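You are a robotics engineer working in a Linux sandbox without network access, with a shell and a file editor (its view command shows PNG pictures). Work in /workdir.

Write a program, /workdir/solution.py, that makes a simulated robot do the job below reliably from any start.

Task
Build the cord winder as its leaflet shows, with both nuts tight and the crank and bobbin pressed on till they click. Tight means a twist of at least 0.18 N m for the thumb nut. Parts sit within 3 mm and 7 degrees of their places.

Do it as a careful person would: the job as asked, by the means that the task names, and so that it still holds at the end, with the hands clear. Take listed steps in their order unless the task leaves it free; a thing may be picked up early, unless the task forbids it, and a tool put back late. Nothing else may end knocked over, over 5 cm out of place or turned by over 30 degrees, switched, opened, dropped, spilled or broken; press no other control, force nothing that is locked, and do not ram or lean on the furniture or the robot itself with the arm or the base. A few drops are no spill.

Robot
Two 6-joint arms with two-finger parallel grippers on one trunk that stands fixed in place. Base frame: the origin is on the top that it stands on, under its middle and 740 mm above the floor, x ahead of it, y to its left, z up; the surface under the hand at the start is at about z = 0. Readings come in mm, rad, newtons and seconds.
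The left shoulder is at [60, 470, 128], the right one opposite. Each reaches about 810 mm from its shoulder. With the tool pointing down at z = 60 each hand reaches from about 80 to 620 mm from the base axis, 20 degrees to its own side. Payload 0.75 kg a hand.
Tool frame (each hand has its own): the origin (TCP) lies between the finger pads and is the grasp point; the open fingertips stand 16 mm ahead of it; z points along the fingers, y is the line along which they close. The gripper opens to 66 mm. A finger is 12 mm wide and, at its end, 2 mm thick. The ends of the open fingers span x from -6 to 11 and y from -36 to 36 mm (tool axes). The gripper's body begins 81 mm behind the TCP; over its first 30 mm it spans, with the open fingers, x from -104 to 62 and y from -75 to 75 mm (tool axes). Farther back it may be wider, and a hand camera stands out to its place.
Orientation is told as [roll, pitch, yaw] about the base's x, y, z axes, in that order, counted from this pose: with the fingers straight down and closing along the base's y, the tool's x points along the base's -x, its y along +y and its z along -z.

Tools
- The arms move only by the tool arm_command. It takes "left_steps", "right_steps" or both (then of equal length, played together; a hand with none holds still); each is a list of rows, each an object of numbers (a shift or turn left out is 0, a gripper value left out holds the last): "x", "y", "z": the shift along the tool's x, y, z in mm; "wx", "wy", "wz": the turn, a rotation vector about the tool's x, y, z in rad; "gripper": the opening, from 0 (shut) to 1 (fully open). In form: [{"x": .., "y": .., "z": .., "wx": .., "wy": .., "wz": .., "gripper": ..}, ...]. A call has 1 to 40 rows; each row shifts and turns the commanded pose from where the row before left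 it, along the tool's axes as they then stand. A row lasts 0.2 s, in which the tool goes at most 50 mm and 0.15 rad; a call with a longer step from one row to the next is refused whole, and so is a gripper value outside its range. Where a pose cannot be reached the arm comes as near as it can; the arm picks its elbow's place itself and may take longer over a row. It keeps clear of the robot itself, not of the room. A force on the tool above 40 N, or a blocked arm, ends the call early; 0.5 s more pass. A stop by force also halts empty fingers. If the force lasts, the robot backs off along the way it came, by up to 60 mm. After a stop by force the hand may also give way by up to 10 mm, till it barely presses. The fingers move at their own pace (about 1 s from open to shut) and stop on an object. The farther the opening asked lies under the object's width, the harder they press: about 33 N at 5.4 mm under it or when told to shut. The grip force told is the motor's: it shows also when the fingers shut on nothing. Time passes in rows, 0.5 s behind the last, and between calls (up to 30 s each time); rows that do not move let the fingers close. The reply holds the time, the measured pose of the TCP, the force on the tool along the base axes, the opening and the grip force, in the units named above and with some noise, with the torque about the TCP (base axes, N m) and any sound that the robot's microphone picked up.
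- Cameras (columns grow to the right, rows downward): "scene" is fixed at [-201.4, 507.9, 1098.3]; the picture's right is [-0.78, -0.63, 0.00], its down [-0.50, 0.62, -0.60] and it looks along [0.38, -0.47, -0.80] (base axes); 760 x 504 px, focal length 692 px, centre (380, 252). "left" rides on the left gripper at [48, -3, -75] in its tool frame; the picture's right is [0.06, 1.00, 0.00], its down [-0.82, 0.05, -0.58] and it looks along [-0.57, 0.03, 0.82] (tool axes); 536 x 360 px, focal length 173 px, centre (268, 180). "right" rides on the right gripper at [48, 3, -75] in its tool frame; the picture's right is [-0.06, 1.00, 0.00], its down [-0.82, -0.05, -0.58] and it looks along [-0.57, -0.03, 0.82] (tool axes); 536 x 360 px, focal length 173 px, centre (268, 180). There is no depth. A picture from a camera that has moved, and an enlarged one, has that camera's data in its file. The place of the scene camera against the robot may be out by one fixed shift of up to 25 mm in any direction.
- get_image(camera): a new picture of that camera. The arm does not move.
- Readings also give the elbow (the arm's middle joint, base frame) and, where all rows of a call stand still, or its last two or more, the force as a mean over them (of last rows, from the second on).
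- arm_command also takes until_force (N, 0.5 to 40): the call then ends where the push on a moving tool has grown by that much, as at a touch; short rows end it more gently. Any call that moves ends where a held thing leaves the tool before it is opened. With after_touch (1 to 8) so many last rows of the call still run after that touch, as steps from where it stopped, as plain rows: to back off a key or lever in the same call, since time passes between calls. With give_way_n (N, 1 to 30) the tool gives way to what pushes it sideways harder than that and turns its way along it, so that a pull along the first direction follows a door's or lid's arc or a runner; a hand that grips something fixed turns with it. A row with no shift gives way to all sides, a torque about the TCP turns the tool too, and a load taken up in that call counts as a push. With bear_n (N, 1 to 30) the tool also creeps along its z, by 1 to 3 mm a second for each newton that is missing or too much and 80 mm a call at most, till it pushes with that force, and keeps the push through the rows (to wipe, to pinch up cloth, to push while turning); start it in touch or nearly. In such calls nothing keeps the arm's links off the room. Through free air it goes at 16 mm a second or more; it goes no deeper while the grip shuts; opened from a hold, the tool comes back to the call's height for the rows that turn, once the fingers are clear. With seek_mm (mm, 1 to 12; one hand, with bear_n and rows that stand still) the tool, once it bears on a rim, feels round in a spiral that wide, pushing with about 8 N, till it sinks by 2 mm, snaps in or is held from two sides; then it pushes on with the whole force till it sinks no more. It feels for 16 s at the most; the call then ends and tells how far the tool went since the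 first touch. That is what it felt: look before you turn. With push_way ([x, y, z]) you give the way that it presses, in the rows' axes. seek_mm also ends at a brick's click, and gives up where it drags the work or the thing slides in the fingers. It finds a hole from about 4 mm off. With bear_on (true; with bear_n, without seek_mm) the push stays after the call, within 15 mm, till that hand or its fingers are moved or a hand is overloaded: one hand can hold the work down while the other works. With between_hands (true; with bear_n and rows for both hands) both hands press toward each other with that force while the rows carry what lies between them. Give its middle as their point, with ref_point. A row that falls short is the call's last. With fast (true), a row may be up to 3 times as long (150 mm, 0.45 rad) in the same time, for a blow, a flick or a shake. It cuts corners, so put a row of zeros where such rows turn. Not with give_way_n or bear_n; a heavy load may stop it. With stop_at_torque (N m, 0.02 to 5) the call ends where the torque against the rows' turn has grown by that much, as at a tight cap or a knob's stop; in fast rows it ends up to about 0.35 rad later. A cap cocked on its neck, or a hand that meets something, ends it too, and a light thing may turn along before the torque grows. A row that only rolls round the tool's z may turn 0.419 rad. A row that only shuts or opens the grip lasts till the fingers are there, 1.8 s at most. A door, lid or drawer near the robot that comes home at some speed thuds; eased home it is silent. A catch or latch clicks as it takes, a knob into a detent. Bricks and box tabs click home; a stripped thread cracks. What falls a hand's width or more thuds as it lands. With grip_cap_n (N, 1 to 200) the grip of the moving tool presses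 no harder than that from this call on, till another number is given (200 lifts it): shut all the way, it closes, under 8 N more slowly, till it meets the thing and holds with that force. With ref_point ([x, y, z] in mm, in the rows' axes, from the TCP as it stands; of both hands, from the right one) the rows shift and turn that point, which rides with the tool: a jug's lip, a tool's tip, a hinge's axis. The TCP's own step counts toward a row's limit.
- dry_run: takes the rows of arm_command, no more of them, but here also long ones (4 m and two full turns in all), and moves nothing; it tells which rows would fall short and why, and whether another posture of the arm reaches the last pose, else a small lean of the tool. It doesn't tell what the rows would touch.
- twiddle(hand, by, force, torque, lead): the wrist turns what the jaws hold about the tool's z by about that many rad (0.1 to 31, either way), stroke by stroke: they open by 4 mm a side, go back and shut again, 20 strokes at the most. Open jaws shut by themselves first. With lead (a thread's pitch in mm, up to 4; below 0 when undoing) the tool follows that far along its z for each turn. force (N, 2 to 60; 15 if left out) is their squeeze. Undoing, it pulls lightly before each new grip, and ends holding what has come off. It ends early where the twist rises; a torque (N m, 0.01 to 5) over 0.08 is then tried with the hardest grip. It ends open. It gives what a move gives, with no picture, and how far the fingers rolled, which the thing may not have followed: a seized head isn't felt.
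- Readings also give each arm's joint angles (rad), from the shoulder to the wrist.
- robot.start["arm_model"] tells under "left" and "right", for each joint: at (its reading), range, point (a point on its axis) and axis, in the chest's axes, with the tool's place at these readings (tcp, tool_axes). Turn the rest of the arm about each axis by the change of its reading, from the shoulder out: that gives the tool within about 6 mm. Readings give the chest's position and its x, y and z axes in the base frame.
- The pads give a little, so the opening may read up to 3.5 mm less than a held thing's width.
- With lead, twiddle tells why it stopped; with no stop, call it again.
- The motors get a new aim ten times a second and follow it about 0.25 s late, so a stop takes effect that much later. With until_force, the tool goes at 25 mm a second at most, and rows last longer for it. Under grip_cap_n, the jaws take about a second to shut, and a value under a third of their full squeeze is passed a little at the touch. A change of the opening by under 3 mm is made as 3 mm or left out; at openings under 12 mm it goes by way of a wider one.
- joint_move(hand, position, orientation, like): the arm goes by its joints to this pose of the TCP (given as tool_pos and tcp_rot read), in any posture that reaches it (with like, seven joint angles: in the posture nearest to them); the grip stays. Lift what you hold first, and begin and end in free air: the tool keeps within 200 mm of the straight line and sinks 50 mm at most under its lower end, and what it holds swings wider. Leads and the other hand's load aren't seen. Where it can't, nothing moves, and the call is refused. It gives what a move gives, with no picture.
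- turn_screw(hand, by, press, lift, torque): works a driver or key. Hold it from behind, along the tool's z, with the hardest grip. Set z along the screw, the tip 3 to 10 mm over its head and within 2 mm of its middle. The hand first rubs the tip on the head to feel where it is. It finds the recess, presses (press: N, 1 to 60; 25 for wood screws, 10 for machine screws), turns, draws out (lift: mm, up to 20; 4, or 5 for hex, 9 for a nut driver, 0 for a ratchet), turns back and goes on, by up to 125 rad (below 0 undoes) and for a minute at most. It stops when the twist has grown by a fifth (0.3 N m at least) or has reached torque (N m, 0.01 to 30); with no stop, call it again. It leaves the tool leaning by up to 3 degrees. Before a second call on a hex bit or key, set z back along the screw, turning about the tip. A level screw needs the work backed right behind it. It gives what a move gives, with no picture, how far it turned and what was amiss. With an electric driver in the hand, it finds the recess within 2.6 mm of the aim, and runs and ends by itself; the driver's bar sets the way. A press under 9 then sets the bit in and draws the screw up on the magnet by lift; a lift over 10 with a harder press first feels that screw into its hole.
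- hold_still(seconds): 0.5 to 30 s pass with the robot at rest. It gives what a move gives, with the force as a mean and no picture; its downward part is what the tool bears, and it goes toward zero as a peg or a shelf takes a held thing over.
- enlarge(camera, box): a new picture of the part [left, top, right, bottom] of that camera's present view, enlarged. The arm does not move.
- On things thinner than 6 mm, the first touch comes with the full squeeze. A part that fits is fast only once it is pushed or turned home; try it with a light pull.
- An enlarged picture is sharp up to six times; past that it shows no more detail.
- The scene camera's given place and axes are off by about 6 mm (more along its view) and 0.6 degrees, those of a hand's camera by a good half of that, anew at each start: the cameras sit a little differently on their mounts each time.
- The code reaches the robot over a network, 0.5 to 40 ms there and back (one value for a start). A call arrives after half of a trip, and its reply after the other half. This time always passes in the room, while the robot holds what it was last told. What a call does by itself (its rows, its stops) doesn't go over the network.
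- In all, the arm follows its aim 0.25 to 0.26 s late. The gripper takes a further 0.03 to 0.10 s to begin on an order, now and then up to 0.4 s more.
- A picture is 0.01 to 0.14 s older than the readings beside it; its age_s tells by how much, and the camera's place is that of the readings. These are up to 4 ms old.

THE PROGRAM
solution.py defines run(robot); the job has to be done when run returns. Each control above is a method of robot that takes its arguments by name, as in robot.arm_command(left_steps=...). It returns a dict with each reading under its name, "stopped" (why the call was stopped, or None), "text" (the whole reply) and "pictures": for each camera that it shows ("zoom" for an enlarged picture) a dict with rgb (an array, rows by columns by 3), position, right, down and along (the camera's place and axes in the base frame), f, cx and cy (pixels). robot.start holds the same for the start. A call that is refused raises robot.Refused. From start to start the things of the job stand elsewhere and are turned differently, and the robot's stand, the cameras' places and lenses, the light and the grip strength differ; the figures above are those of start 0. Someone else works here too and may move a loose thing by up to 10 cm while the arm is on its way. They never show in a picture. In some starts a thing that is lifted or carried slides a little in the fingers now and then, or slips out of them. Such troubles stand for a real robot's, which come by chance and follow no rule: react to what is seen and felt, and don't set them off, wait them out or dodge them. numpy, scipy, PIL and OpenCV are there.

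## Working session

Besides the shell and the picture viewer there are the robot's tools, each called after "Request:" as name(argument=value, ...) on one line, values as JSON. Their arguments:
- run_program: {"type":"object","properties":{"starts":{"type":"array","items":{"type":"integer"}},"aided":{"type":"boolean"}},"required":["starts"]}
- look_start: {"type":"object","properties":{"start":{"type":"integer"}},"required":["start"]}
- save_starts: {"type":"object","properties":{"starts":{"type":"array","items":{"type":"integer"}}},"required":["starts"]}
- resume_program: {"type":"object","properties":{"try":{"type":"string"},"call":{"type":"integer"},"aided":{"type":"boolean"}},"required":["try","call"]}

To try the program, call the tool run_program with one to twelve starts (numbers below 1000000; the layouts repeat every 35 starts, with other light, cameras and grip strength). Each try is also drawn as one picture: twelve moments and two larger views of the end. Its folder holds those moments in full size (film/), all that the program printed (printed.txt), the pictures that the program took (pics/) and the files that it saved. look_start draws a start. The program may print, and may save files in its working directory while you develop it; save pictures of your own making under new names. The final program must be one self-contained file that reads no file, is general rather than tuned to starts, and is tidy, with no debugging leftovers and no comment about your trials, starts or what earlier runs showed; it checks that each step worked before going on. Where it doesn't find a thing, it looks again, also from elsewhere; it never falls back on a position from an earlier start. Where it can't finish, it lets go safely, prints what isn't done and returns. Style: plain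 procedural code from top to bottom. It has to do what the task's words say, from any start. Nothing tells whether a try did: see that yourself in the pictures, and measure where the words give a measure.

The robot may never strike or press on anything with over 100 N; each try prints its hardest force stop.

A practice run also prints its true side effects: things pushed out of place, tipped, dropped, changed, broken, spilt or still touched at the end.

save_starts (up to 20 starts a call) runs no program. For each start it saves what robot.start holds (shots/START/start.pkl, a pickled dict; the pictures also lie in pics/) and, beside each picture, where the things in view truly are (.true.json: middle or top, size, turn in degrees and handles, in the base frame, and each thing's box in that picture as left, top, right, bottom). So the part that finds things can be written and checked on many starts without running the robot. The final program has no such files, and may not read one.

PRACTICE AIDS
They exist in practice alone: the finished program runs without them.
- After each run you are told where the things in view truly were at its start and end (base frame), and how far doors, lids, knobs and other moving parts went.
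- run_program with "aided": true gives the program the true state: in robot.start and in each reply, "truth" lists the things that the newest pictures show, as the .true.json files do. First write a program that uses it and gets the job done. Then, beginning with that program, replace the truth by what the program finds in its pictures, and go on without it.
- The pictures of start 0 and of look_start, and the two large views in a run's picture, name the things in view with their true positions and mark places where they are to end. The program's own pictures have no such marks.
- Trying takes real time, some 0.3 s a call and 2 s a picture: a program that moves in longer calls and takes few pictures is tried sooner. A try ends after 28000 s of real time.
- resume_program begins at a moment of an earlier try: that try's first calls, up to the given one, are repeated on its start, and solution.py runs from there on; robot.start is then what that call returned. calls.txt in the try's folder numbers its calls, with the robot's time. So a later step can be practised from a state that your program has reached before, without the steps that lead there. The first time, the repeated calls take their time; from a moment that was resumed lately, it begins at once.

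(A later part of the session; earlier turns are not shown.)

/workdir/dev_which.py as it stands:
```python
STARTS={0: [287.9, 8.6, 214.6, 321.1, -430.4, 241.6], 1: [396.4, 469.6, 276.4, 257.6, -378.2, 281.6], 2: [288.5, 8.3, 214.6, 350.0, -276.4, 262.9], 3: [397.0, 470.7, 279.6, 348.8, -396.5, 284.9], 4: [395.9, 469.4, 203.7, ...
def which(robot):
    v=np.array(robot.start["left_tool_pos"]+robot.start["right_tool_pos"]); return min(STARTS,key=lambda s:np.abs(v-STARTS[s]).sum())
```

```bash
cd /workdir && ls && wc -l src/*.py dev_hooks.py dev_which.py && cat src/00*.py src/10*.py src/20*.py
```

```text
__pycache__
boardp.pkl
boardp2.pkl
boardposes.pkl
build.sh
cal_11.pkl
cal_14.pkl
cal_15.pkl
cal_6.pkl
calposes.pkl
col.py
dev_geo.py
dev_hooks.py
dev_ref.py
dev_which.py
dv.py
exp.py
explib.py
lib.py
o1.txt
o2.txt
pics
res.sh
res_4_left.pkl
res_4_right.pkl
res_9_left.pkl
res_9_right.pkl
runs
shots
solution.py
src
start0
t1.py
t10.py
t11.py
t12.py
t13.py
t14.py
t15.py
t16.py
t17.py
t18.py
t19.py
t2.py
t20.py
t21.py
t22.py
t23.py
t24.py
t25.py
t3.py
t4.py
t5.py
t6.py
t7.py
t8.py
t9.py
util.py
  100 src/10_geometry.py
  119 src/20_models.py
  251 src/30_arms.py
  279 src/40_pictures.py
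  107 src/45_travel.py
  130 src/50_calibration.py
  162 src/55_finding.py
  163 src/60_planning.py
  136 src/70_handling.py
  138 src/80_building.py
   99 dev_hooks.py
    3 dev_which.py
 1687 total
"""Builds the cord winder of the leaflet with two arms and their hand cameras.

Everything is found by fitting outlines of simple solid models to pictures.
Lengths are in mm, angles in rad, and a pose is a 4 x 4 matrix.
"""
import cv2
import numpy as np
from scipy.optimize import least_squares
from scipy.spatial import ConvexHull, cKDTree
from scipy.spatial.transform import Rotation

inv, norm, PI = np.linalg.inv, np.linalg.norm, np.pi


# ---------------------------------------------------------------- geometry

def turn(vector):
    return cv2.Rodrigues(np.array(vector, float))[0]


def placed(rotation, position):
    result = np.eye(4)
    result[:3, :3], result[:3, 3] = rotation, position
    return result


def pose(x=0.0, y=0.0, z=0.0, rx=0.0, ry=0.0, rz=0.0):
    """A shift and a rotation vector as a pose."""
    return placed(turn([rx, ry, rz]), (x, y, z))


def numbers(frame):
    """The shift and the rotation vector of a pose."""
    return np.r_[frame[:3, 3], Rotation.from_matrix(frame[:3, :3]).as_rotvec()]


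def moved(frame, points):
    return np.asarray(points, float) @ frame[:3, :3].T + frame[:3, 3]


def gap(a, b):
    """The shift and turn from pose a to pose b, along the base axes."""
    return numbers(placed(b[:3, :3] @ a[:3, :3].T, b[:3, 3] - a[:3, 3]))


def wrapped(angle, period=2 * PI):
    return (angle + period / 2) % period - period / 2


def heading(frame):
    return np.arctan2(frame[1, 0], frame[0, 0])


def tilt(frame):
    return np.arccos(np.clip(frame[2, 2], -1, 1))


def raised(frame, height):
    return pose(z=height) @ frame


def solid(points, paint):
    """The convex hull of some points, with its colour."""
    points = np.array(points, float)
    hull = ConvexHull(points)
    middle = points.mean(0)
    return dict(points=points, planes=np.unique(hull.equations.round(4), axis=0), paint=paint,
                middle=middle, size=norm(points - middle, axis=1).max())


def lathe(profile, paint, x=0.0, y=0.0, sides=40):
    """A round solid from (radius, height) pairs."""
    angles = np.arange(sides) * 2 * PI / sides
    return solid([(x + r * np.cos(a), y + r * np.sin(a), z) for r, z in profile for a in angles], paint)


def drum(radius, low, high, paint, bevel=0.0, x=0.0, y=0.0):
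    return lathe([(radius - bevel, low), (radius, low + bevel), (radius, high - bevel), (radius - bevel, high)],
                 paint, x, y)


def block(xs, ys, zs, paint, rounding=0.0):
    quarter = np.linspace(0, PI / 2, 4 if rounding else 1)
    corner = np.array([(np.cos(a) * np.cos(b), np.sin(a) * np.cos(b), np.sin(b)) for a in quarter for b in quarter])
    return solid(np.vstack([(xs[i], ys[j], zs[k]) + rounding * (corner - 1) * (2 * np.array([i, j, k]) - 1)
                            for i, j, k in np.ndindex(2, 2, 2)]), paint)


def corners(solids):
    return np.vstack([piece['points'] for piece in solids])


def clearance(points, obstacles):
    """About how far each point lies outside all the (solids, pose) obstacles."""
    least = np.full(len(points), np.inf)
    for solids, frame in obstacles:
        local = moved(inv(frame), points)
        for piece in solids:
            least = np.minimum(least, (local @ piece['planes'][:, :3].T + piece['planes'][:, 3]).max(1))
    return least


# ---------------------------------------------------------------- models

DOWN = pose(ry=PI)
FINGER_TIP = 16.0


def finger(side):
    wedge = [(x, side * y, z) for xs, ys, z in (((-1.3, 8.7), (0, 1.57), FINGER_TIP), ((-19.2, 18.8), (4.65, 24.2), -35))
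             for x in xs for y in ys]
    root = [(x, side * y, z) for x, z in ((-19.5, -35), (19, -35), (26, -41), (29, -50), (27, -57), (20, -81),
                                          (-25, -81), (-27, -55)) for y in (4.7, 26)]
    return [solid(wedge, 'finger'), solid(root, 'finger'), block((-25, 29), sorted((side * 20, side * 62)), (-81, -46), 'finger')]


FINGERS = {side: finger(side) for side in (1, -1)}

BOARD_TOP = 20.0
# Each pin: x, y, radius and the height of its tip, in the frame of the board.
PINS = dict(stud_a=(-118, 0, 2.95, 63), stud_b=(72, 0, 2.95, 63), large=(-63, 0, 2.93, 43), medium=(-5.4, 0, 2.93, 55),
            small=(31.2, 0, 2.93, 43), spool=(110, 34, 4.03, 66), guide=(110, -38, 2.98, 40))
SHAFTS = dict(large_shaft=(-63, 0, 4, 81), small_shaft=(31.2, 0, 4, 83))
SLAB = [block((-139.8, 139.8), (-61.86, 61.86), (2.2, BOARD_TOP), 'wood', 2.7)]
PALM = [block((-104, 64), (-75, 75), (-150, -81), 'finger'), block((25, 72), (-25, 25), (-110, -62), 'finger'),
        block((-55, 55), (-50, 50), (-240, -150), 'finger')]


def pin(x, y, radius, tip):
    return lathe([(radius, BOARD_TOP), (radius, tip - 2.7), (radius - 0.75, tip)], 'steel', x, y, 20)


def rims(height, *radii, x=0.0, y=0.0):
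    """Level circles that show as edges but hide nothing."""
    return [drum(radius, height - 0.02, height, 'glass', x=x, y=y) for radius in radii]


BOARD = SLAB + [pin(*measures) for measures in PINS.values()]
COVER_HOLES = [rim for x, radius in ((-95, 3.5), (-40, 6.5), (17.6, 3.5), (54.2, 6.5), (95, 3.5))
               for height in (0, 6) for rim in rims(height, radius, x=x)]


def gear(teeth, flank, paint):
    """A toothed wheel with its hub; flank holds (radius, half width) pairs of a tooth, from its root out."""
    tooth = np.array([(r, side * w, z) for r, w in flank for side in (1, -1) for z in (0, 8)])
    return ([solid(moved(pose(rz=2 * PI * k / teeth), tooth), paint) for k in range(teeth)]
            + [drum(flank[0][0] + 1, 0, 8, paint), drum(9, 7, 17, paint, 0.5)])


def shaft(shoulder, tip):
    return [lathe([(6, 16), (6, shoulder - 0.5), (5.5, shoulder)], 'steel', sides=24),
            lathe([(4, shoulder - 1), (4, tip - 1.7), (3.1, tip)], 'steel', sides=24)]


def eyelet(radius, wire, height):
    return [solid([((radius + wire * np.cos(b)) * np.cos(a), wire * np.sin(b), height + (radius + wire * np.cos(b)) * np.sin(a))
                   for a in np.linspace(k, k + 1, 3) * PI / 6 for b in np.arange(8) * PI / 4], 'steel') for k in range(12)]


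# Each kind of part, standing on its own origin with its bore along z:
#   paints: the colours that it is found by;  period: the turn about z after which it looks the same, 0 if round;
#   width, hold, bite: where the fingers close on it, and how far their tips reach past that height;
#   rolls: the turns about x at which it can also lie;  lying: the width, and x and z of the point to take it by then;
#   teeter: a tilt from which it surely drops back on its foot.
KINDS = dict(
    bush=dict(solids=[drum(9.03, 0, 8, 'flank', 0.5), drum(8.52, 7.9, 8, 'white'), drum(3.97, 8, 8.02, 'hole')],
              paints=['white'], period=0, width=18, hold=4.8, bite=3.5, teeter=0.4, rolls=[90], lying=(18, 0, 4)),
    pillar=dict(solids=[drum(8, 0, 26, 'black', 0.45)] + rims(26, 4.03, 7.55),
                paints=['black'], period=0, width=16, hold=19, bite=7, teeter=0.17, rolls=[90], lying=(16, 0, 17)),
    large=dict(solids=gear(24, [(31.5, 2.87), (34.5, 2.34), (36.5, 1.85), (38.72, 0.78)], 'purple') + shaft(41.2, 53),
               paints=['purple'], period=2 * PI / 24, width=18, hold=13.5, bite=3.8, teeter=0.7, rolls=[128], lying=(12, 0, 28)),
    medium=dict(solids=gear(14, [(16.4, 2.13), (19.9, 2.21), (21.7, 1.79), (23.7, 0.8)], 'yellow') + rims(17, 3.97, 8.5),
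                paints=['yellow'], period=2 * PI / 14, width=18, hold=13.5, bite=3.8, teeter=0.8, rolls=[90, 148, 180], lying=(46, 0, 4)),
    small=dict(solids=gear(10, [(10.4, 2.02), (14.06, 2.12), (15.8, 1.62), (17.7, 0.8)], 'teal') + shaft(26, 55),
               paints=['teal'], period=2 * PI / 10, width=18, hold=13.5, bite=3.8, teeter=0.25, rolls=[106], lying=(12, 0, 22)),
    cover=dict(solids=[block((-109, 109), (-20, 20), (0, 6), 'glass')] + COVER_HOLES,
               paints=[], period=2 * PI, width=40, hold=3, bite=7, teeter=0, rolls=[], lying=None),
    nut=dict(solids=[drum(12.85, 3.6, 13, 'brass', 0.6), drum(8, 0, 4.5, 'brass')] + rims(13, 4.03),
             paints=['brass'], period=0, width=26, hold=8.5, bite=4.5, teeter=0.3, rolls=[90, 180], lying=(26, 0, 8.5)),
    bobbin=dict(solids=[drum(19, 0, 3, 'blue', 0.5), drum(19, 27, 30, 'blue', 0.5), drum(9, 1, 29, 'blue')] + rims(30, 4.92, 18.5),
                paints=['blue'], period=0, width=38, hold=28.5, bite=8, teeter=0.35, rolls=[90], lying=(38, 0, 28.5)),
    crank=dict(solids=[drum(11, 0, 13.6, 'red', 0.5), block((5, 47), (-6.85, 6.85), (0, 8.2), 'red', 1.2),
                       lathe([(2.7, 7.3), (8.05, 19.1), (8.5, 30.4), (6.2, 35.8)], 'pale', 38.1)],
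               paints=['red', 'pale'], period=2 * PI, width=22, hold=7, bite=5, teeter=0.3, rolls=[90, -90], lying=(16.5, 38.1, 25)),
    guide=dict(solids=[lathe([(8.4, 0), (9, 0.6), (9, 30.1), (4, 36)], 'green'), drum(1, 35, 44, 'steel')] + eyelet(5, 1, 49.1),
               paints=['green'], period=PI, width=18, hold=22, bite=7, teeter=0.12, rolls=[90], lying=(18, 0, 22)),
    spool=dict(solids=[drum(21, 0, 3.9, 'pale', 0.4), drum(21, 46.1, 50, 'pale', 0.4), drum(19, 3.9, 46.1, 'pink')] + rims(50, 5.15),
               paints=['pale', 'pink'], period=0, width=42, hold=48, bite=9, teeter=0.3, rolls=[90], lying=(38, 0, 30)))


def build_step(name, kind, onto, height, yaw=None):
    """A part's seat in the frame of the board, its pin, and the heights between which its bores meet their pins."""
    step = dict(name=name, kind=kind, keyed=yaw is not None)
    if kind == 'cover':
        return dict(step, seat=pose(-23, 0, height), pin=None, entry=69.2, last=63, bores=[(-95, 0, 0), (95, 0, 0)])
    x, y, _, tip = measures = {**PINS, **SHAFTS}[onto]
    return dict(step, seat=pose(x, y, height, rz=yaw or 0), pin=measures, entry=tip, last=tip, bores=[(0, 0, 0)])


STEPS = [build_step(*row) for row in (
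    ('bush for the large gear', 'bush', 'large', 20), ('bush for the medium gear', 'bush', 'medium', 20),
    ('bush for the small gear', 'bush', 'small', 20),
    ('large gear', 'large', 'large', 28), ('medium gear', 'medium', 'medium', 28), ('small gear', 'small', 'small', 28),
    ('first pillar', 'pillar', 'stud_a', 20), ('second pillar', 'pillar', 'stud_b', 20),
    ('cover', 'cover', None, 46, 0),
    ('first thumb nut', 'nut', 'stud_a', 52), ('second thumb nut', 'nut', 'stud_b', 52),
    ('bobbin', 'bobbin', 'small_shaft', 54), ('crank', 'crank', 'large_shaft', 69.2, 0),
    ('cord guide', 'guide', 'guide', 20, PI / 2), ('cord spool', 'spool', 'spool', 20))]


def thing(part, within=np.eye(4)):
    """A part's solids and pose. A part is a dict with its kind and its pose in the base, the tool or the board."""
    return KINDS[part['kind']]['solids'], within @ part['pose']


def middle(part):
    """The middle of a part's box, in the base frame."""
    points = corners(KINDS[part['kind']]['solids'])
    return moved(part['pose'], (points.min(0) + points.max(0)) / 2)cat: 'src/00*.py': No such file or directory
```

```bash
cd /workdir && cat src/30*.py
```

```text
# ---------------------------------------------------------------- arms

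JOINTS = [0, 1, 3, 4, 5, 6]
# Half the dead band that friction gives each joint.
SLACK = np.array([0.0055, 0.016, 0.0095, 0.007, 0.008, 0.0065])
SWAY = np.array([0.014, -0.028, 0.017, 0.017, -0.017, 0.015])
FULL_OPENING = 66.0


def camera_pose(picture):
    u, _, v = np.linalg.svd(np.array([picture['right'], picture['down'], picture['along']], float).T)
    return placed(u @ v, picture['position'])


def read_tool(reply, hand):
    return placed(Rotation.from_euler('xyz', reply[hand + '_tcp_rot']).as_matrix() @ DOWN[:3, :3], reply[hand + '_tool_pos'])


def make_arm(robot, hand):
    model = robot.start['arm_model'][hand]
    chest = np.array(robot.start['chest position'])
    axes = np.array(model['axis'])[JOINTS]
    u, _, v = np.linalg.svd(np.array(model['tool_axes']).T)
    mount = inv(read_tool(robot.start, hand)) @ camera_pose(robot.start['pictures'][hand])
    arm = dict(robot=robot, hand=hand, at=np.array(model['at'])[JOINTS], range=np.array(model['range'])[JOINTS],
               points=np.array(model['point'])[JOINTS] + chest, axes=axes / norm(axes, axis=1)[:, None],
               tool=placed(u @ v, model['tcp'] + chest), errors=np.zeros(11), mount=mount,
               f=robot.start['pictures'][hand]['f'], trim=np.zeros(6), load=None)
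    arm['shoulder'] = arm['points'][1]
    read(arm, robot.start)
    anchor(arm)
    return arm


def chain(arm, q):
    """The tool's pose as the robot reckons it, and the Jacobian there."""
    frame, points, axes = np.eye(4), [], []
    for point, axis, angle in zip(arm['points'], arm['axes'], q - arm['at']):
        points.append(moved(frame, point))
        axes.append(frame[:3, :3] @ axis)
        rotation = turn(axis * angle)
        frame = frame @ placed(rotation, point - rotation @ point)
    frame = frame @ arm['tool']
    return frame, np.c_[np.cross(axes, frame[:3, 3] - points), axes].T


def true_chain(arm, q):
    """Like chain, with the joint offsets, the bending and the lean of the stand that were measured."""
    errors = arm['errors']
    levers = np.sin([q[1], q[1] + q[2], q[1] + q[2] + q[4]])
    bending = errors[6:9] * [0.6 * levers[0] + 0.4 * levers[1], levers[1] + 0.2 * levers[2], levers[2]]
    frame, jacobian = chain(arm, q + errors[:6] + [0, bending[0], bending[1], 0, bending[2], 0])
    return pose(rx=errors[9], ry=errors[10]) @ frame, jacobian


def tool_pose(arm):
    return true_chain(arm, arm['q'])[0]


def solve(arm, goal, q=None, model=true_chain):
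    """Joint angles that put the tool at the goal, or None if there are none nearby."""
    if q is None:
        out = goal[:3, 3] - 200 * goal[:3, 2] - arm['shoulder']
        azimuth = np.arctan2(out[1], out[0])
        spread = np.arccos(min(norm(out) / 606, 0.98))
        upper = np.arctan2(norm(out[:2]), out[2]) - spread
        q = np.array([azimuth, upper, 2 * spread, 0, PI - upper - 2 * spread, 0])
        q[5] = numbers(inv(chain(arm, q)[0]) @ goal)[5]
    for _ in range(15):
        frame, jacobian = model(arm, q)
        step = np.linalg.lstsq(jacobian, gap(frame, goal), rcond=None)[0]
        largest = abs(step).max()
        q = q + step * min(1, 0.5 / (largest + 1e-12))
        if largest < 2e-4:
            return q
    return None


def stretch(arm, goal):
    """How far the wrist is from the shoulder with the tool at the goal."""
    return norm(goal[:3, 3] - 200 * goal[:3, 2] - arm['shoulder'])


def elbow_room(arm, goal):
    """How much farther the elbow may swing out past the arm's base, where a wall may stand."""
    out = goal[:3, 3] - 200 * goal[:3, 2] - arm['shoulder']
    upper = np.arctan2(norm(out[:2]), out[2]) - np.arccos(min(norm(out) / 606, 1)) - 0.2
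    return 105 - 300 * np.sin(upper) * out[1] / norm(out[:2]) * np.sign(arm['shoulder'][1])


def reachable(arm, goal):
    """Joint angles for the goal if it lies comfortably within the arm's reach, else None."""
    if stretch(arm, goal) > 582 or elbow_room(arm, goal) < 15:
        return None
    q = solve(arm, goal)
    if q is None:
        return None
    q[5] = wrapped(q[5])
    inside = (q > arm['range'][:, 0] + 0.03).all() and (q < arm['range'][:, 1] - 0.03).all()
    return q if inside and q[4] > 0.3 and abs(q[3]) < 1.6 else None


def aim_for(arm, q):
    """The aim about which the joints hang at these angles, in the middle of their dead bands."""
    return q - (0, 0.014 + 0.011 * np.sin(q[1]), 0.008, 0, 0, 0) + arm['trim']


def retrim(arm, q, share):
    """Learns from how the joints have missed the angles that they were to come to rest at."""
    arm['trim'] = np.clip(arm['trim'] + share * (q - arm['q']), -0.04, 0.04)


def read(arm, reply):
    hand = arm['hand']
    q = np.array(reply[hand + '_joint angles'])[JOINTS]
    finer = solve(arm, read_tool(reply, hand), q, chain)
    arm['q'] = q if finer is None else finer
    arm['opening'] = reply[hand + '_opening']
    arm['force'] = np.array(reply.get(hand + '_mean force', reply[hand + '_contact_force']))
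    arm['reply'] = reply


def anchor(arm):
    """Takes the arm to be at rest in the middle of its dead band, and counts the next moves from there."""
    arm['trim'] = np.zeros(6)
    arm['aim'] = aim_for(arm, arm['q'])
    arm['told'] = chain(arm, arm['aim'])[0]


def drive(arm, aims, opening=None, **options):
    """Sends a row for each joint aim, or more where it is too far for one."""
    rows = []
    for aim in aims:
        step = numbers(inv(arm['told']) @ chain(arm, aim)[0])
        for part in np.linspace(arm['aim'], aim, int(max(norm(step[:3]) / 45, norm(step[3:]) / 0.135)) + 2)[1:]:
            step = numbers(inv(arm['told']) @ chain(arm, part)[0])
            step = np.r_[step[:3].round(1), step[3:].round(4)]
            arm['told'] = arm['told'] @ pose(*step)
            rows.append(dict(zip(('x', 'y', 'z', 'wx', 'wy', 'wz'), step.tolist())))
        arm['aim'] = aim
    if opening is not None:
        rows[0]['gripper'] = float(np.clip(opening / FULL_OPENING, 0, 1))
    for first in range(0, len(rows), 40):
        read(arm, arm['robot'].arm_command(**{arm['hand'] + '_steps': rows[first:first + 40]}, **options))
        if arm['reply']['stopped']:
            anchor(arm)
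            raise RuntimeError('the %s arm was %s' % (arm['hand'], arm['reply']['stopped']))


def swaying(aim, sway=SWAY):
    """Aims that swing ever less about one aim, which leaves the joints in the middle of their dead bands."""
    return [aim + sway * (1 - i / 10) * (-1) ** (i // 2) for i in range(8)] + [aim]


def line(arm, start, end, via=None, pace=30.0):
    """Joint angles, a row apart, that take the tool from start to end: straight, or curved toward via."""
    a, b = (true_chain(arm, q)[0] for q in (start, end))
    via = (a[:3, 3] + b[:3, 3]) / 2 if via is None else via
    length = 2 * max(norm(via - a[:3, 3]), norm(via - b[:3, 3]))
    swing = sum(abs(numbers(inv(true_chain(arm, start + (end - start) * s)[0])
                            @ true_chain(arm, start + (end - start) * (s + 0.25))[0])[3:]) for s in np.arange(4) / 4)
    count = int(max(length / pace, norm(swing) / 0.11)) + 2
    speeds = np.minimum(np.minimum(np.arange(count) + 1, count - np.arange(count)), 2)
    path = [start]
    for s in np.cumsum(speeds) / speeds.sum():
        goal = true_chain(arm, start + (end - start) * s)[0]
        goal[:3, 3] = (1 - s) ** 2 * a[:3, 3] + 2 * s * (1 - s) * via + s ** 2 * b[:3, 3]
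        path.append(solve(arm, goal, path[-1]))
        if path[-1] is None:
            return None


def follow(arm, path, calm=True, opening=None):
    """Drives along a path, leading each joint by its dead band, and comes to rest at the end."""
    leads = 0.8 * SLACK * np.clip((path[1:] - path[:-1]) / 0.002, -1, 1)
    aims = [aim_for(arm, q) + lead for q, lead in zip(path[1:], leads)]
    rest = aim_for(arm, path[-1])
    drive(arm, aims + (swaying(rest) if calm else [aims[-1], rest]), opening)
    if calm:
        retrim(arm, path[-1], 0.5)


def slide(arm, goal, calm=False, opening=None, pace=12.0):
    """Moves the tool straight to a pose nearby."""
    end = solve(arm, goal, arm['q'])
    path = None if end is None else line(arm, arm['q'], end, pace=pace)
    if path is None:
        raise RuntimeError('a pose is out of reach')
    follow(arm, path, calm, opening)


def shoulder_step(arm, q, drop):
    """The change of the joints with which the shoulder alone lowers the tool by this much."""
    return np.eye(6)[1] * drop / -true_chain(arm, q)[1][2, 1]


def poise(arm, goal, height, within, probes):
    """Brings the tool to rest so far above the goal that the shoulder alone will lower it there.

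    The other joints then stay in their dead bands, which makes the landing exact. It is judged at
    the probes, points in the frame of the tool.
    """
    end = solve(arm, goal, arm['q'])
    if end is None:
        raise RuntimeError('a pose is out of reach')
    above = end - shoulder_step(arm, end, height)
    for count in range(8):
        aim = aim_for(arm, above)
        drive(arm, swaying(aim - shoulder_step(arm, end, 3)) + [aim + 0.8 * SLACK * np.eye(6)[1]] * 2)
        drop = tool_pose(arm)[2, 3] - goal[2, 3]
        landing = true_chain(arm, arm['q'] + shoulder_step(arm, arm['q'], drop))[0]
        miss = norm((moved(landing, probes) - moved(goal, probes))[:, :2], axis=1).max()
        if miss < within * (1 + count / 6) and drop > 1.5:
            break
        retrim(arm, above, np.clip(miss / 4, 0.4, 0.8))
    return miss


def springiness(arm):
    """How far the tool gives way upward for each newton."""
    levers = true_chain(arm, arm['q'])[1][2]
    return levers[1] ** 2 / 265e3 + levers[2] ** 2 / 227e3 + levers[4] ** 2 / 37e3


def dip(arm, height, force):
    """Goes on lowering the tool by the shoulder alone, to a height or till it presses with about this force.

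    Returns how far above the height it stays.
    """
    spare = force * springiness(arm) + 1
    for _ in range(6):
        before = tool_pose(arm)[2, 3]
        stride = min(before - height, spare)
        if stride < 0.7:
            break
        step = shoulder_step(arm, arm['q'], stride)
        drive(arm, [arm['aim'] + step] * 2)
        spare -= stride - (before - tool_pose(arm)[2, 3])
    return tool_pose(arm)[2, 3] - height


def set_fingers(arm, opening):
    drive(arm, [arm['aim']], opening)


def relax(arm):
    """Takes the strain off an arm that leans on something."""
    drive(arm, [aim_for(arm, arm['q'])] * 2)
```

```bash
cd /workdir && cat src/40*.py src/45*.py
```

```text
# ---------------------------------------------------------------- pictures

WIDTH, HEIGHT = 536, 360
WIDE = [(0, 0, 268, 180), (268, 0, 536, 180), (134, 0, 402, 180), (134, 120, 402, 300)]
CELL = 3.0
GRID = np.dstack(np.meshgrid(np.arange(0, 720, CELL), np.arange(-660, 450, CELL)))


def snap(arm, boxes):
    """Enlarged pictures of these parts of the hand camera's view, taken at rest."""
    read(arm, arm['robot'].hold_still(seconds=0.5))
    tiles = []
    for box in boxes:
        picture = arm['robot'].enlarge(camera=arm['hand'], box=[float(edge) for edge in box])['pictures']['zoom']
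        tiles.append(posed(dict(rgb=picture['rgb'], f=picture['f'], centre=np.array([picture['cx'], picture['cy']]),
                                q=arm['q'], opening=arm['opening'], hand=arm['hand']), arm))
    return tiles


def posed(tile, arm):
    tile['tool'] = true_chain(arm, tile['q'])[0]
    tile['camera'] = tile['tool'] @ arm['mount']
    tile['fingers'] = fingers_at(tile['tool'], tile['opening'])
    return tile


def fingers_at(tool, opening):
    return [(FINGERS[side], tool @ pose(y=side * opening / 2)) for side in (1, -1)]


def pixels(tile, points):
    """Where points of the base frame lie in a picture."""
    local = moved(inv(tile['camera']), points)
    return local[..., :2] / np.maximum(local[..., 2:], 1.0) * tile['f'] + tile['centre']


def on_level(tile, spots, height):
    """Where the rays through some pixels meet a level plane."""
    spots = np.atleast_2d(spots)
    rays = np.c_[(spots - tile['centre']) / tile['f'], np.ones(len(spots))] @ tile['camera'][:3, :3].T
    eye = tile['camera'][:3, 3]
    return eye + rays * ((height - eye[2]) / np.minimum(rays[:, 2], -0.02))[:, None]


def box_around(arm, points, margin):
    """The part of the camera's view that shows these points of the base frame as large as it can."""
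    view = dict(camera=tool_pose(arm) @ arm['mount'], f=arm['f'], centre=np.array([WIDTH, HEIGHT]) / 2)
    spots = np.clip(pixels(view, points), 0, [WIDTH, HEIGHT])
    low, high = spots.min(0) - margin, spots.max(0) + margin
    size = np.array([WIDTH, HEIGHT]) * np.clip(((high - low) / [WIDTH, HEIGHT]).max(), 1 / 6, 0.75)
    corner = np.clip((low + high - size) / 2, 0, [WIDTH, HEIGHT] - size)
    return (*corner, *(corner + size))


def sample(image, spots, border=cv2.BORDER_CONSTANT):
    return cv2.remap(image, (spots - 0.5).astype(np.float32), None, cv2.INTER_LINEAR, borderMode=border)


def stencil(tile, things, paints=None):
    """The pixels that some (solids, pose) things cover; with paints, those where one of these colours is in front."""
    mask = np.zeros(tile['rgb'].shape[:2], np.uint8)
    eye = tile['camera'][:3, 3]
    pieces = [(norm(moved(frame, piece['middle']) - eye), piece, frame) for solids, frame in things for piece in solids]
    for _, piece, frame in sorted(pieces, key=lambda entry: -entry[0]):
        spots = np.clip(pixels(tile, moved(frame, piece['points'])) - 0.5, -20000, 20000)
        wanted = paints is None or piece['paint'] in paints
        if wanted or piece['paint'] != 'glass':
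            cv2.fillConvexPoly(mask, cv2.convexHull((spots * 16).astype(np.int32)), int(wanted), shift=4)
    return mask


def grown(mask, by):
    return cv2.dilate(mask, cv2.getStructuringElement(cv2.MORPH_ELLIPSE, (2 * by + 1, 2 * by + 1)))


# Hue and its tolerance in degrees, and the least and most saturation, all against the grey of the table.
PAINTS = dict(wood=(-43, 19, 0.2, 0.9), pale=(-55, 16, 0.25, 0.95), brass=(-74, 19, 0.3, 1.7), yellow=(-83, 11, 0.7, 9),
              red=(-5, 17, 0.5, 9), pink=(23, 15, 0.35, 9), purple=(59, 16, 0.35, 9), blue=(129, 18, 0.35, 9),
              teal=(180, 18, 0.3, 9), green=(-138, 18, 0.3, 9))


def tinted(tile):
    """Adds each pixel's colour and brightness against the table, and whether the fingers hide it."""
    if 'light' not in tile:
        logs = np.log(cv2.GaussianBlur(tile['rgb'].astype(np.float32), (0, 0), 0.8) + 4)
        colour, light = logs[..., [0, 2]] - logs[..., [1]], logs.mean(2)
        hidden = grown(stencil(tile, tile['fingers']), int(tile['f'] / 45)) > 0
        grey = np.array([0, -0.04])
        for limit in (0.2, 0.1, 0.06):
            plain = ((norm(colour[::4, ::4] - grey, axis=2) < limit) & (light[::4, ::4] > 4.1) & ~hidden[::4, ::4])
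            if plain.mean() > 0.02:
                grey = np.median(colour[::4, ::4][plain], axis=0)
        colour = (colour - grey).astype(np.float32)
        level = np.median(light[::4, ::4][plain]) if plain.any() else 5.0
        table = (np.where(plain, light[::4, ::4], level) * 40).astype(np.uint8)
        table = cv2.resize(cv2.medianBlur(table, 2 * int(tile['f'] / 28) + 1), (WIDTH, HEIGHT)) / np.float32(40)
        tile.update(colour=colour, strength=norm(colour, axis=2), light=light - table, glare=light - level, hidden=hidden,
                    hue=np.degrees(np.arctan2(colour[..., 1], colour[..., 0])))
    return tile


def painted(tile, paint):
    """The pixels that have a part's colour."""
    tinted(tile)
    if paint == 'white':
        mask = (tile['light'] > 0.2) & (tile['strength'] < 0.22)
    elif paint == 'black':
        mask = (tile['light'] < -0.75) & (tile['strength'] < 0.25)
    else:
        hue, tolerance, least, most = PAINTS[paint]
        mask = (abs(wrapped(tile['hue'] - hue, 360)) < tolerance) & (tile['strength'] > least) & (tile['strength'] < most)
    return (mask & ~tile['hidden']).astype(np.uint8)


def contour(piece, eye, spacing):
    """Points along a convex solid's outline as seen from the eye, and the outward normals there."""
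    planes = piece['planes']
    ahead = -planes[np.argmax(planes[:, :3] @ eye + planes[:, 3]), :3]
    across = np.cross(ahead, np.eye(3)[np.argmin(abs(ahead))])
    rays = piece['points'] - eye
    spots = np.c_[rays @ across, rays @ np.cross(ahead, across)] / (rays @ ahead)[:, None]
    ring = cv2.convexHull((1000 * (spots - spots.mean(0))).astype(np.float32), returnPoints=False).ravel()
    sides = piece['points'][np.roll(ring, -1)] - piece['points'][ring]
    normals = np.cross(rays[ring], sides)
    lengths = norm(normals, axis=1) / norm(rays[ring], axis=1) + 1e-9
    ends = np.r_[0, np.cumsum(lengths)]
    stations = np.arange(spacing / 2, ends[-1], spacing)
    side = np.searchsorted(ends, stations) - 1
    points = piece['points'][ring[side]] + ((stations - ends[side]) / lengths[side])[:, None] * sides[side]
    normals = normals[side] / (norm(normals[side], axis=1)[:, None] + 1e-12)
    return points, normals * np.sign(((points - piece['middle']) * normals).sum(1))[:, None]


def crossing(piece, eye, rays, margin):
    """How far along each ray it enters and leaves a solid that is grown by the margin."""
    rate = rays @ piece['planes'][:, :3].T
    along = (margin - piece['planes'][:, :3] @ eye - piece['planes'][:, 3]) / np.where(abs(rate) < 1e-9, 1e-9, rate)
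    return np.where(rate < 0, along, -np.inf).max(1), np.where(rate >= 0, along, np.inf).min(1)


def outline(solids, frame, camera, screens, spacing):
    """The visible outline of a model: points, normals and the index of the solid, in the model's own frame."""
    contours = [contour(piece, moved(inv(frame), camera[:3, 3]), spacing) for piece in solids]
    points, normals = (np.vstack(column) for column in zip(*contours))
    owner = np.concatenate([np.full(len(ring), index) for index, (ring, _) in enumerate(contours)])
    paints = np.array([piece['paint'] for piece in solids])[owner]
    seen = np.ones(len(points), bool)
    for number, (pieces, where) in enumerate([(solids, frame)] + screens):
        margin = 1.2 if number else 0.15
        eye = moved(inv(where), camera[:3, 3])
        rays = moved(inv(where) @ frame, points) - eye
        directions = rays / norm(rays, axis=1)[:, None]
        for index, piece in enumerate(pieces):
            offset = piece['middle'] - eye
            near = seen & (offset @ offset - (directions @ offset) ** 2 < (piece['size'] + 2 * margin) ** 2)
            if number == 0:
                near &= owner != index
            if near.any() and piece['paint'] != 'glass':
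                enter, leave = crossing(piece, eye, rays[near], margin)
                seen[near] = ~((enter < leave) & (leave > 0) & ((enter < 0.996) | (paints[near] == piece['paint'])))
    return points[seen], normals[seen], owner[seen]


def edges(tile, spots, normals, shrink):
    """Offsets and strengths of the edges that cross short lines through the spots, in pixels of a shrunk picture."""
    if ('soft', shrink) not in tile:
        tile['soft', shrink] = cv2.GaussianBlur(np.sqrt(tile['rgb'].astype(np.float32) + 8), (0, 0), 0.7 * shrink)
    offsets = np.arange(-10.0, 11.0)
    lines = spots[:, None] + normals[:, None] * offsets[:, None] * shrink
    aside = (normals @ [[0, 1], [-1, 0]])[:, None] * 1.5 * shrink
    values = sum(sample(tile['soft', shrink], lines + k * aside, cv2.BORDER_REPLICATE) for k in (-1, 0, 1)) / 3
    change = (values[:, 2:] - values[:, :-2]) / 2
    grey = change.mean(2, keepdims=True)
    slope = np.sqrt(grey[..., 0] ** 2 + 4 * ((change - grey) ** 2).sum(2))
    before, here, after = slope[:, :-2], slope[:, 1:-1], slope[:, 2:]
    peak = (here > before) & (here >= after) & (here > 0.05)
    where = offsets[2:-2] + peak * 0.5 * (before - after) / np.minimum(before - 2 * here + after, -1e-6)
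    return where, peak * here ** 2 / (here ** 2 + 0.15 ** 2) * np.sqrt(here / (slope.max(1, keepdims=True) + 1e-6))


def matches(points, normals, frame, tile, reach):
    """For the outline points that a picture shows: the lines along which they were sought, and the edges found."""
    view = inv(tile['camera']) @ frame
    local = moved(view, points)
    spots = local[:, :2] / np.maximum(local[:, 2:], 1.0) * tile['f'] + tile['centre']
    shown = np.flatnonzero((local[:, 2] > 10) & (spots > 3).all(1) & (spots < [WIDTH - 3, HEIGHT - 3]).all(1))
    if len(shown) == 0:
        return None
    across = (normals[shown] @ view[:3, :3].T)[:, :2]
    across /= norm(across, axis=1)[:, None]
    span = reach * tile['f'] / np.median(local[shown, 2])
    shrink = int(np.ceil(span / 9))
    where, strength = edges(tile, spots[shown], across, shrink)
    return dict(tile=tile, shown=shown, across=across, f=tile['f'] / shrink, span=span / shrink, where=where,
                strength=strength, start=((spots[shown] - tile['centre']) * across).sum(1) / shrink)


def pull(match, points, frame, sharpness):
    """How the edges pull on the outline: Jacobian, residual and weight of each point, and the scale of the residual."""
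    view = inv(match['tile']['camera']) @ frame
    local = moved(view, points)
    slant = (local[:, :2] * match['across']).sum(1) / local[:, 2]
    offset = slant * match['f'] - match['start']
    width = max(match['span'] / sharpness, 0.8)
    votes = match['strength'] * np.exp(-0.5 * ((match['where'] - offset[:, None]) / width) ** 2)
    total = votes.sum(1)
    gradient = np.c_[match['across'], -slant] * (match['f'] / local[:, 2:]) @ view[:3, :3]
    residual = (votes * match['where']).sum(1) / (total + 1e-9) - offset
    return np.c_[gradient, np.cross(points, gradient)], residual, total / (total + 0.15), 3 * width


def fit(solids, guess, tiles, screens, spread, reaches, spacing=1.0, about=None):
    """Moves a model till its outline lies on the edges in some pictures that were taken from one place.

    spread tells how far the guess may be off along and about the axes of the pose about (else the model's
    own), and reaches how far edges are sought in each round. Returns the pose, how well an edge bears
    out each point of the outline, and the solid that each point belongs to.
    """
    link = np.eye(4) if about is None else inv(about) @ guess
    link = np.block([[link[:3, :3], np.cross(link[:3, 3], link[:3, :3], axisb=0).T], [np.zeros((3, 3)), link[:3, :3]]])
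    frame, stiffness = guess, (link.T / np.array(spread, float) ** 2) @ link
    for reach in reaches:
        points, normals, owner = outline(solids, frame, tiles[0]['camera'], screens + tiles[0]['fingers'], spacing)
        found = [match for match in (matches(points, normals, frame, tile, reach) for tile in tiles) if match]
        if not found:
            return guess, np.zeros(0), np.zeros(0, int)
        for sharpness in (2, 2.5, 3.2, 4, 5):
            system, push, weights = stiffness, -stiffness @ numbers(inv(guess) @ frame), []
            for match in found:
                jacobian, residual, weight, scale = pull(match, points[match['shown']], frame, sharpness)
                system = system + (jacobian.T * weight) @ jacobian / scale ** 2
                push = push + jacobian.T @ (weight * residual) / scale ** 2
                weights.append(weight)
            frame = frame @ pose(*np.linalg.solve(system, push))
    return frame, np.concatenate(weights), owner[np.concatenate([match['shown'] for match in found])]


def top_view(tiles, evidence, height):
    """The mean evidence of some pictures on a level grid, and how many of them see each cell."""
    points = np.dstack([GRID, np.full(GRID.shape[:2], height)])
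    total, count = np.zeros((2,) + GRID.shape[:2], np.float32)
    for tile in tiles:
        spots = pixels(tile, points)
        seen = sample(np.float32(~tinted(tile)['hidden']), spots) * (moved(inv(tile['camera']), points)[..., 2] > 30)
        seen *= np.minimum(1, 300 / norm(points - tile['camera'][:3, 3], axis=2)) ** 4
        total += seen * sample(np.float32(evidence(tile)), spots)
        count += seen
    return total / (count + 0.02), count


def rectangle(image, length, width, rim, turns):
    """The pose and contrast of the rectangle in a top view that stands out most from its rim."""
    best, middle = (-np.inf, None), np.array(image.shape[::-1]) // 2
    side = int(norm(image.shape))
    inner, outer = (tuple(2 * round((size + extra) / CELL / 2) + 1 for size in (length, width)) for extra in (0, 2 * rim))
    for angle in turns:
        back = np.c_[turn([0, 0, angle])[:2, :2], middle - turn([0, 0, angle])[:2, :2] @ [side // 2, side // 2]]
        turned = cv2.warpAffine(image, back, (side, side), flags=cv2.INTER_LINEAR | cv2.WARP_INVERSE_MAP)
        inside, around = (cv2.boxFilter(turned, -1, size, normalize=False) for size in (inner, outer))
        contrast = inside / np.prod(inner) - (around - inside) / (np.prod(outer) - np.prod(inner))
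        _, score, _, spot = cv2.minMaxLoc(contrast)
        if score > best[0]:
            best = score, pose(*(GRID[0, 0] + back @ [*spot, 1] * CELL), rz=angle)
    return best[1], best[0]


def clutter(tile):
    """The pixels that show anything but bare table."""
    light = tinted(tile)['light']
    steps = cv2.morphologyEx(light, cv2.MORPH_GRADIENT, np.ones((3, 3), np.uint8)) > 0.16
    return (tile['strength'] > 0.17) | (light < -0.75) | (light > 0.2) | steps


def glassy(tile):
    """How much each pixel has of the cover's faint blue tint."""
    colour = tinted(tile)['colour']
    return np.clip((colour @ [-0.93, 0.37] - 0.02) / 0.1, 0, 1) * (tile['strength'] < 0.35)


# ---------------------------------------------------------------- getting about

BODY = np.array([(x, y, z) for x in (-104, -20, 62) for y in (-75, 0, 75) for z in (-81, -130)], float)
SWING = 135.0
POLE_RADIUS, BASE_RADIUS = 45.0, 75.0


def chart_room(job, tall):
    """Stores how far each cell of the grid lies from anything tall; below zero, it lies inside."""
    tall = tall | (norm(GRID, axis=2) < POLE_RADIUS)
    for arm in job['arms'].values():
        tall = tall | (norm(GRID - arm['shoulder'][:2], axis=2) < BASE_RADIUS)
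    outside, inside = (cv2.distanceTransform(np.uint8(mask), cv2.DIST_L2, 5) for mask in (~tall, tall))
    job['room'] = (outside - inside) * CELL


def charted(chart, points):
    """The values of a top view under some points."""
    return sample(chart, (np.atleast_2d(points)[None, :, :2] - GRID[0, 0]) / CELL + 0.5, cv2.BORDER_REPLICATE)[0]


def headroom(job, arm, tool):
    """How far the gripper's body and the arm stay from tall things, the table and the work."""
    body = moved(tool, BODY)
    forearm = np.linspace(arm['shoulder'], moved(tool, (0, 0, -200)), 20)
    over_board = (abs(moved(inv(job['board']), body)[:, :2]) < (160, 80)).all(1) if 'board' in job else False
    return min(charted(job['room'], body).min(), norm(forearm[:, :2], axis=1).min() - POLE_RADIUS - 30,
               (body[:, 2] - np.where(over_board, job['top'], 10)).min(), elbow_room(arm, tool))


def lifted(arm, frame, height):
    """The pose raised to a height, and leaned as little as the arm's reach allows; or None."""
    position = np.r_[frame[:2, 3], max(height, frame[2, 3])]
    axis = np.cross(position - arm['shoulder'], (0, 0, 1))
    for lean in sorted(np.arange(-0.9, 0.9, 0.06), key=abs):
        leaned = placed(turn(axis / norm(axis) * lean) @ frame[:3, :3], position)
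        if reachable(arm, leaned) is not None:
            return leaned
    return None


def in_the_open(job, arm, frame):
    """The pose shifted to the nearest spot where the hand can roll freely."""
    near = abs(norm(GRID - arm['shoulder'][:2], axis=2) - 380) < 150
    spots = GRID[near & (job['room'] >= min(SWING, job['room'][near].max()))]
    return placed(frame[:3, :3], np.r_[spots[np.argmin(norm(spots - frame[:2, 3], axis=1))], frame[2, 3]])


def route(arm, stops, bend):
    """One path from where the arm is through some poses, or None; its longest leg is bent along the base's x."""
    ends = [None if stop is None else reachable(arm, stop) for stop in stops]
    if any(q is None for q in ends):
        return None
    spots = np.array([frame[:3, 3] for frame in [tool_pose(arm)] + stops])
    longest = np.argmax(norm(np.diff(spots[:, :2], axis=0), axis=1))
    path = [arm['q']]
    for leg, end in enumerate(ends):
        if abs(end - path[-1]).max() > 0.01 or len(path) == 1 and leg == len(ends) - 1:
            piece = line(arm, path[-1], end, spots[leg:leg + 2].mean(0) + (bend * (leg == longest), 0, 0))
            if piece is None:
                return None
            path += list(piece[1:])
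    path[-1] = ends[-1]


def hang(arm, tool):
    """How far the fingers and what they hold reach below the tool's origin."""
    things = fingers_at(tool, FULL_OPENING) + ([thing(arm['load'], tool)] if arm['load'] else [])
    return tool[2, 3] - min(moved(frame, corners(solids))[:, 2].min() for solids, frame in things)


def travel(job, arm, goal, opening=None):
    """Takes the tool up, across at a height that clears the work, and down to the goal, round whatever is tall."""
    if goal is None:
        raise RuntimeError('a pose is out of reach')
    ends = tool_pose(arm), goal
    height = job['top'] + max(hang(arm, frame) for frame in ends) + 22
    up, down = (lifted(arm, frame, height) for frame in ends)
    hubs = [lifted(arm, in_the_open(job, arm, frame), height) for frame in ends]
    wanted = min(15, *(headroom(job, arm, frame) - 3 for frame in ends))
    best, path = -np.inf, None
    for stops, bend in ([], 0), ([], 120), (hubs, 0), (hubs, 120), (hubs, -120), (hubs, 240):
        candidate = route(arm, [up, *stops, down, goal], bend)
        room = -np.inf if candidate is None else min(headroom(job, arm, true_chain(arm, q)[0]) for q in candidate)
        if room > best:
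            best, path = room, candidate
        if best >= wanted:
            break
    if path is None:
        raise RuntimeError('the %s arm has no way to a pose' % arm['hand'])
    follow(arm, path, True, opening)


def park(job, arm):
    """Takes an arm out of the way, to its own side."""
    goal = pose(280, 0.85 * arm['shoulder'][1], 200, rz=-0.3 * np.sign(arm['shoulder'][1])) @ DOWN
    if norm(gap(tool_pose(arm), goal)[:3]) > 30:
        travel(job, arm, goal)


def take_turn(job, hand):
    """Parks the other arm and returns this one."""
    park(job, job['arms']['left' if hand == 'right' else 'right'])
    return job['arms'][hand]
```

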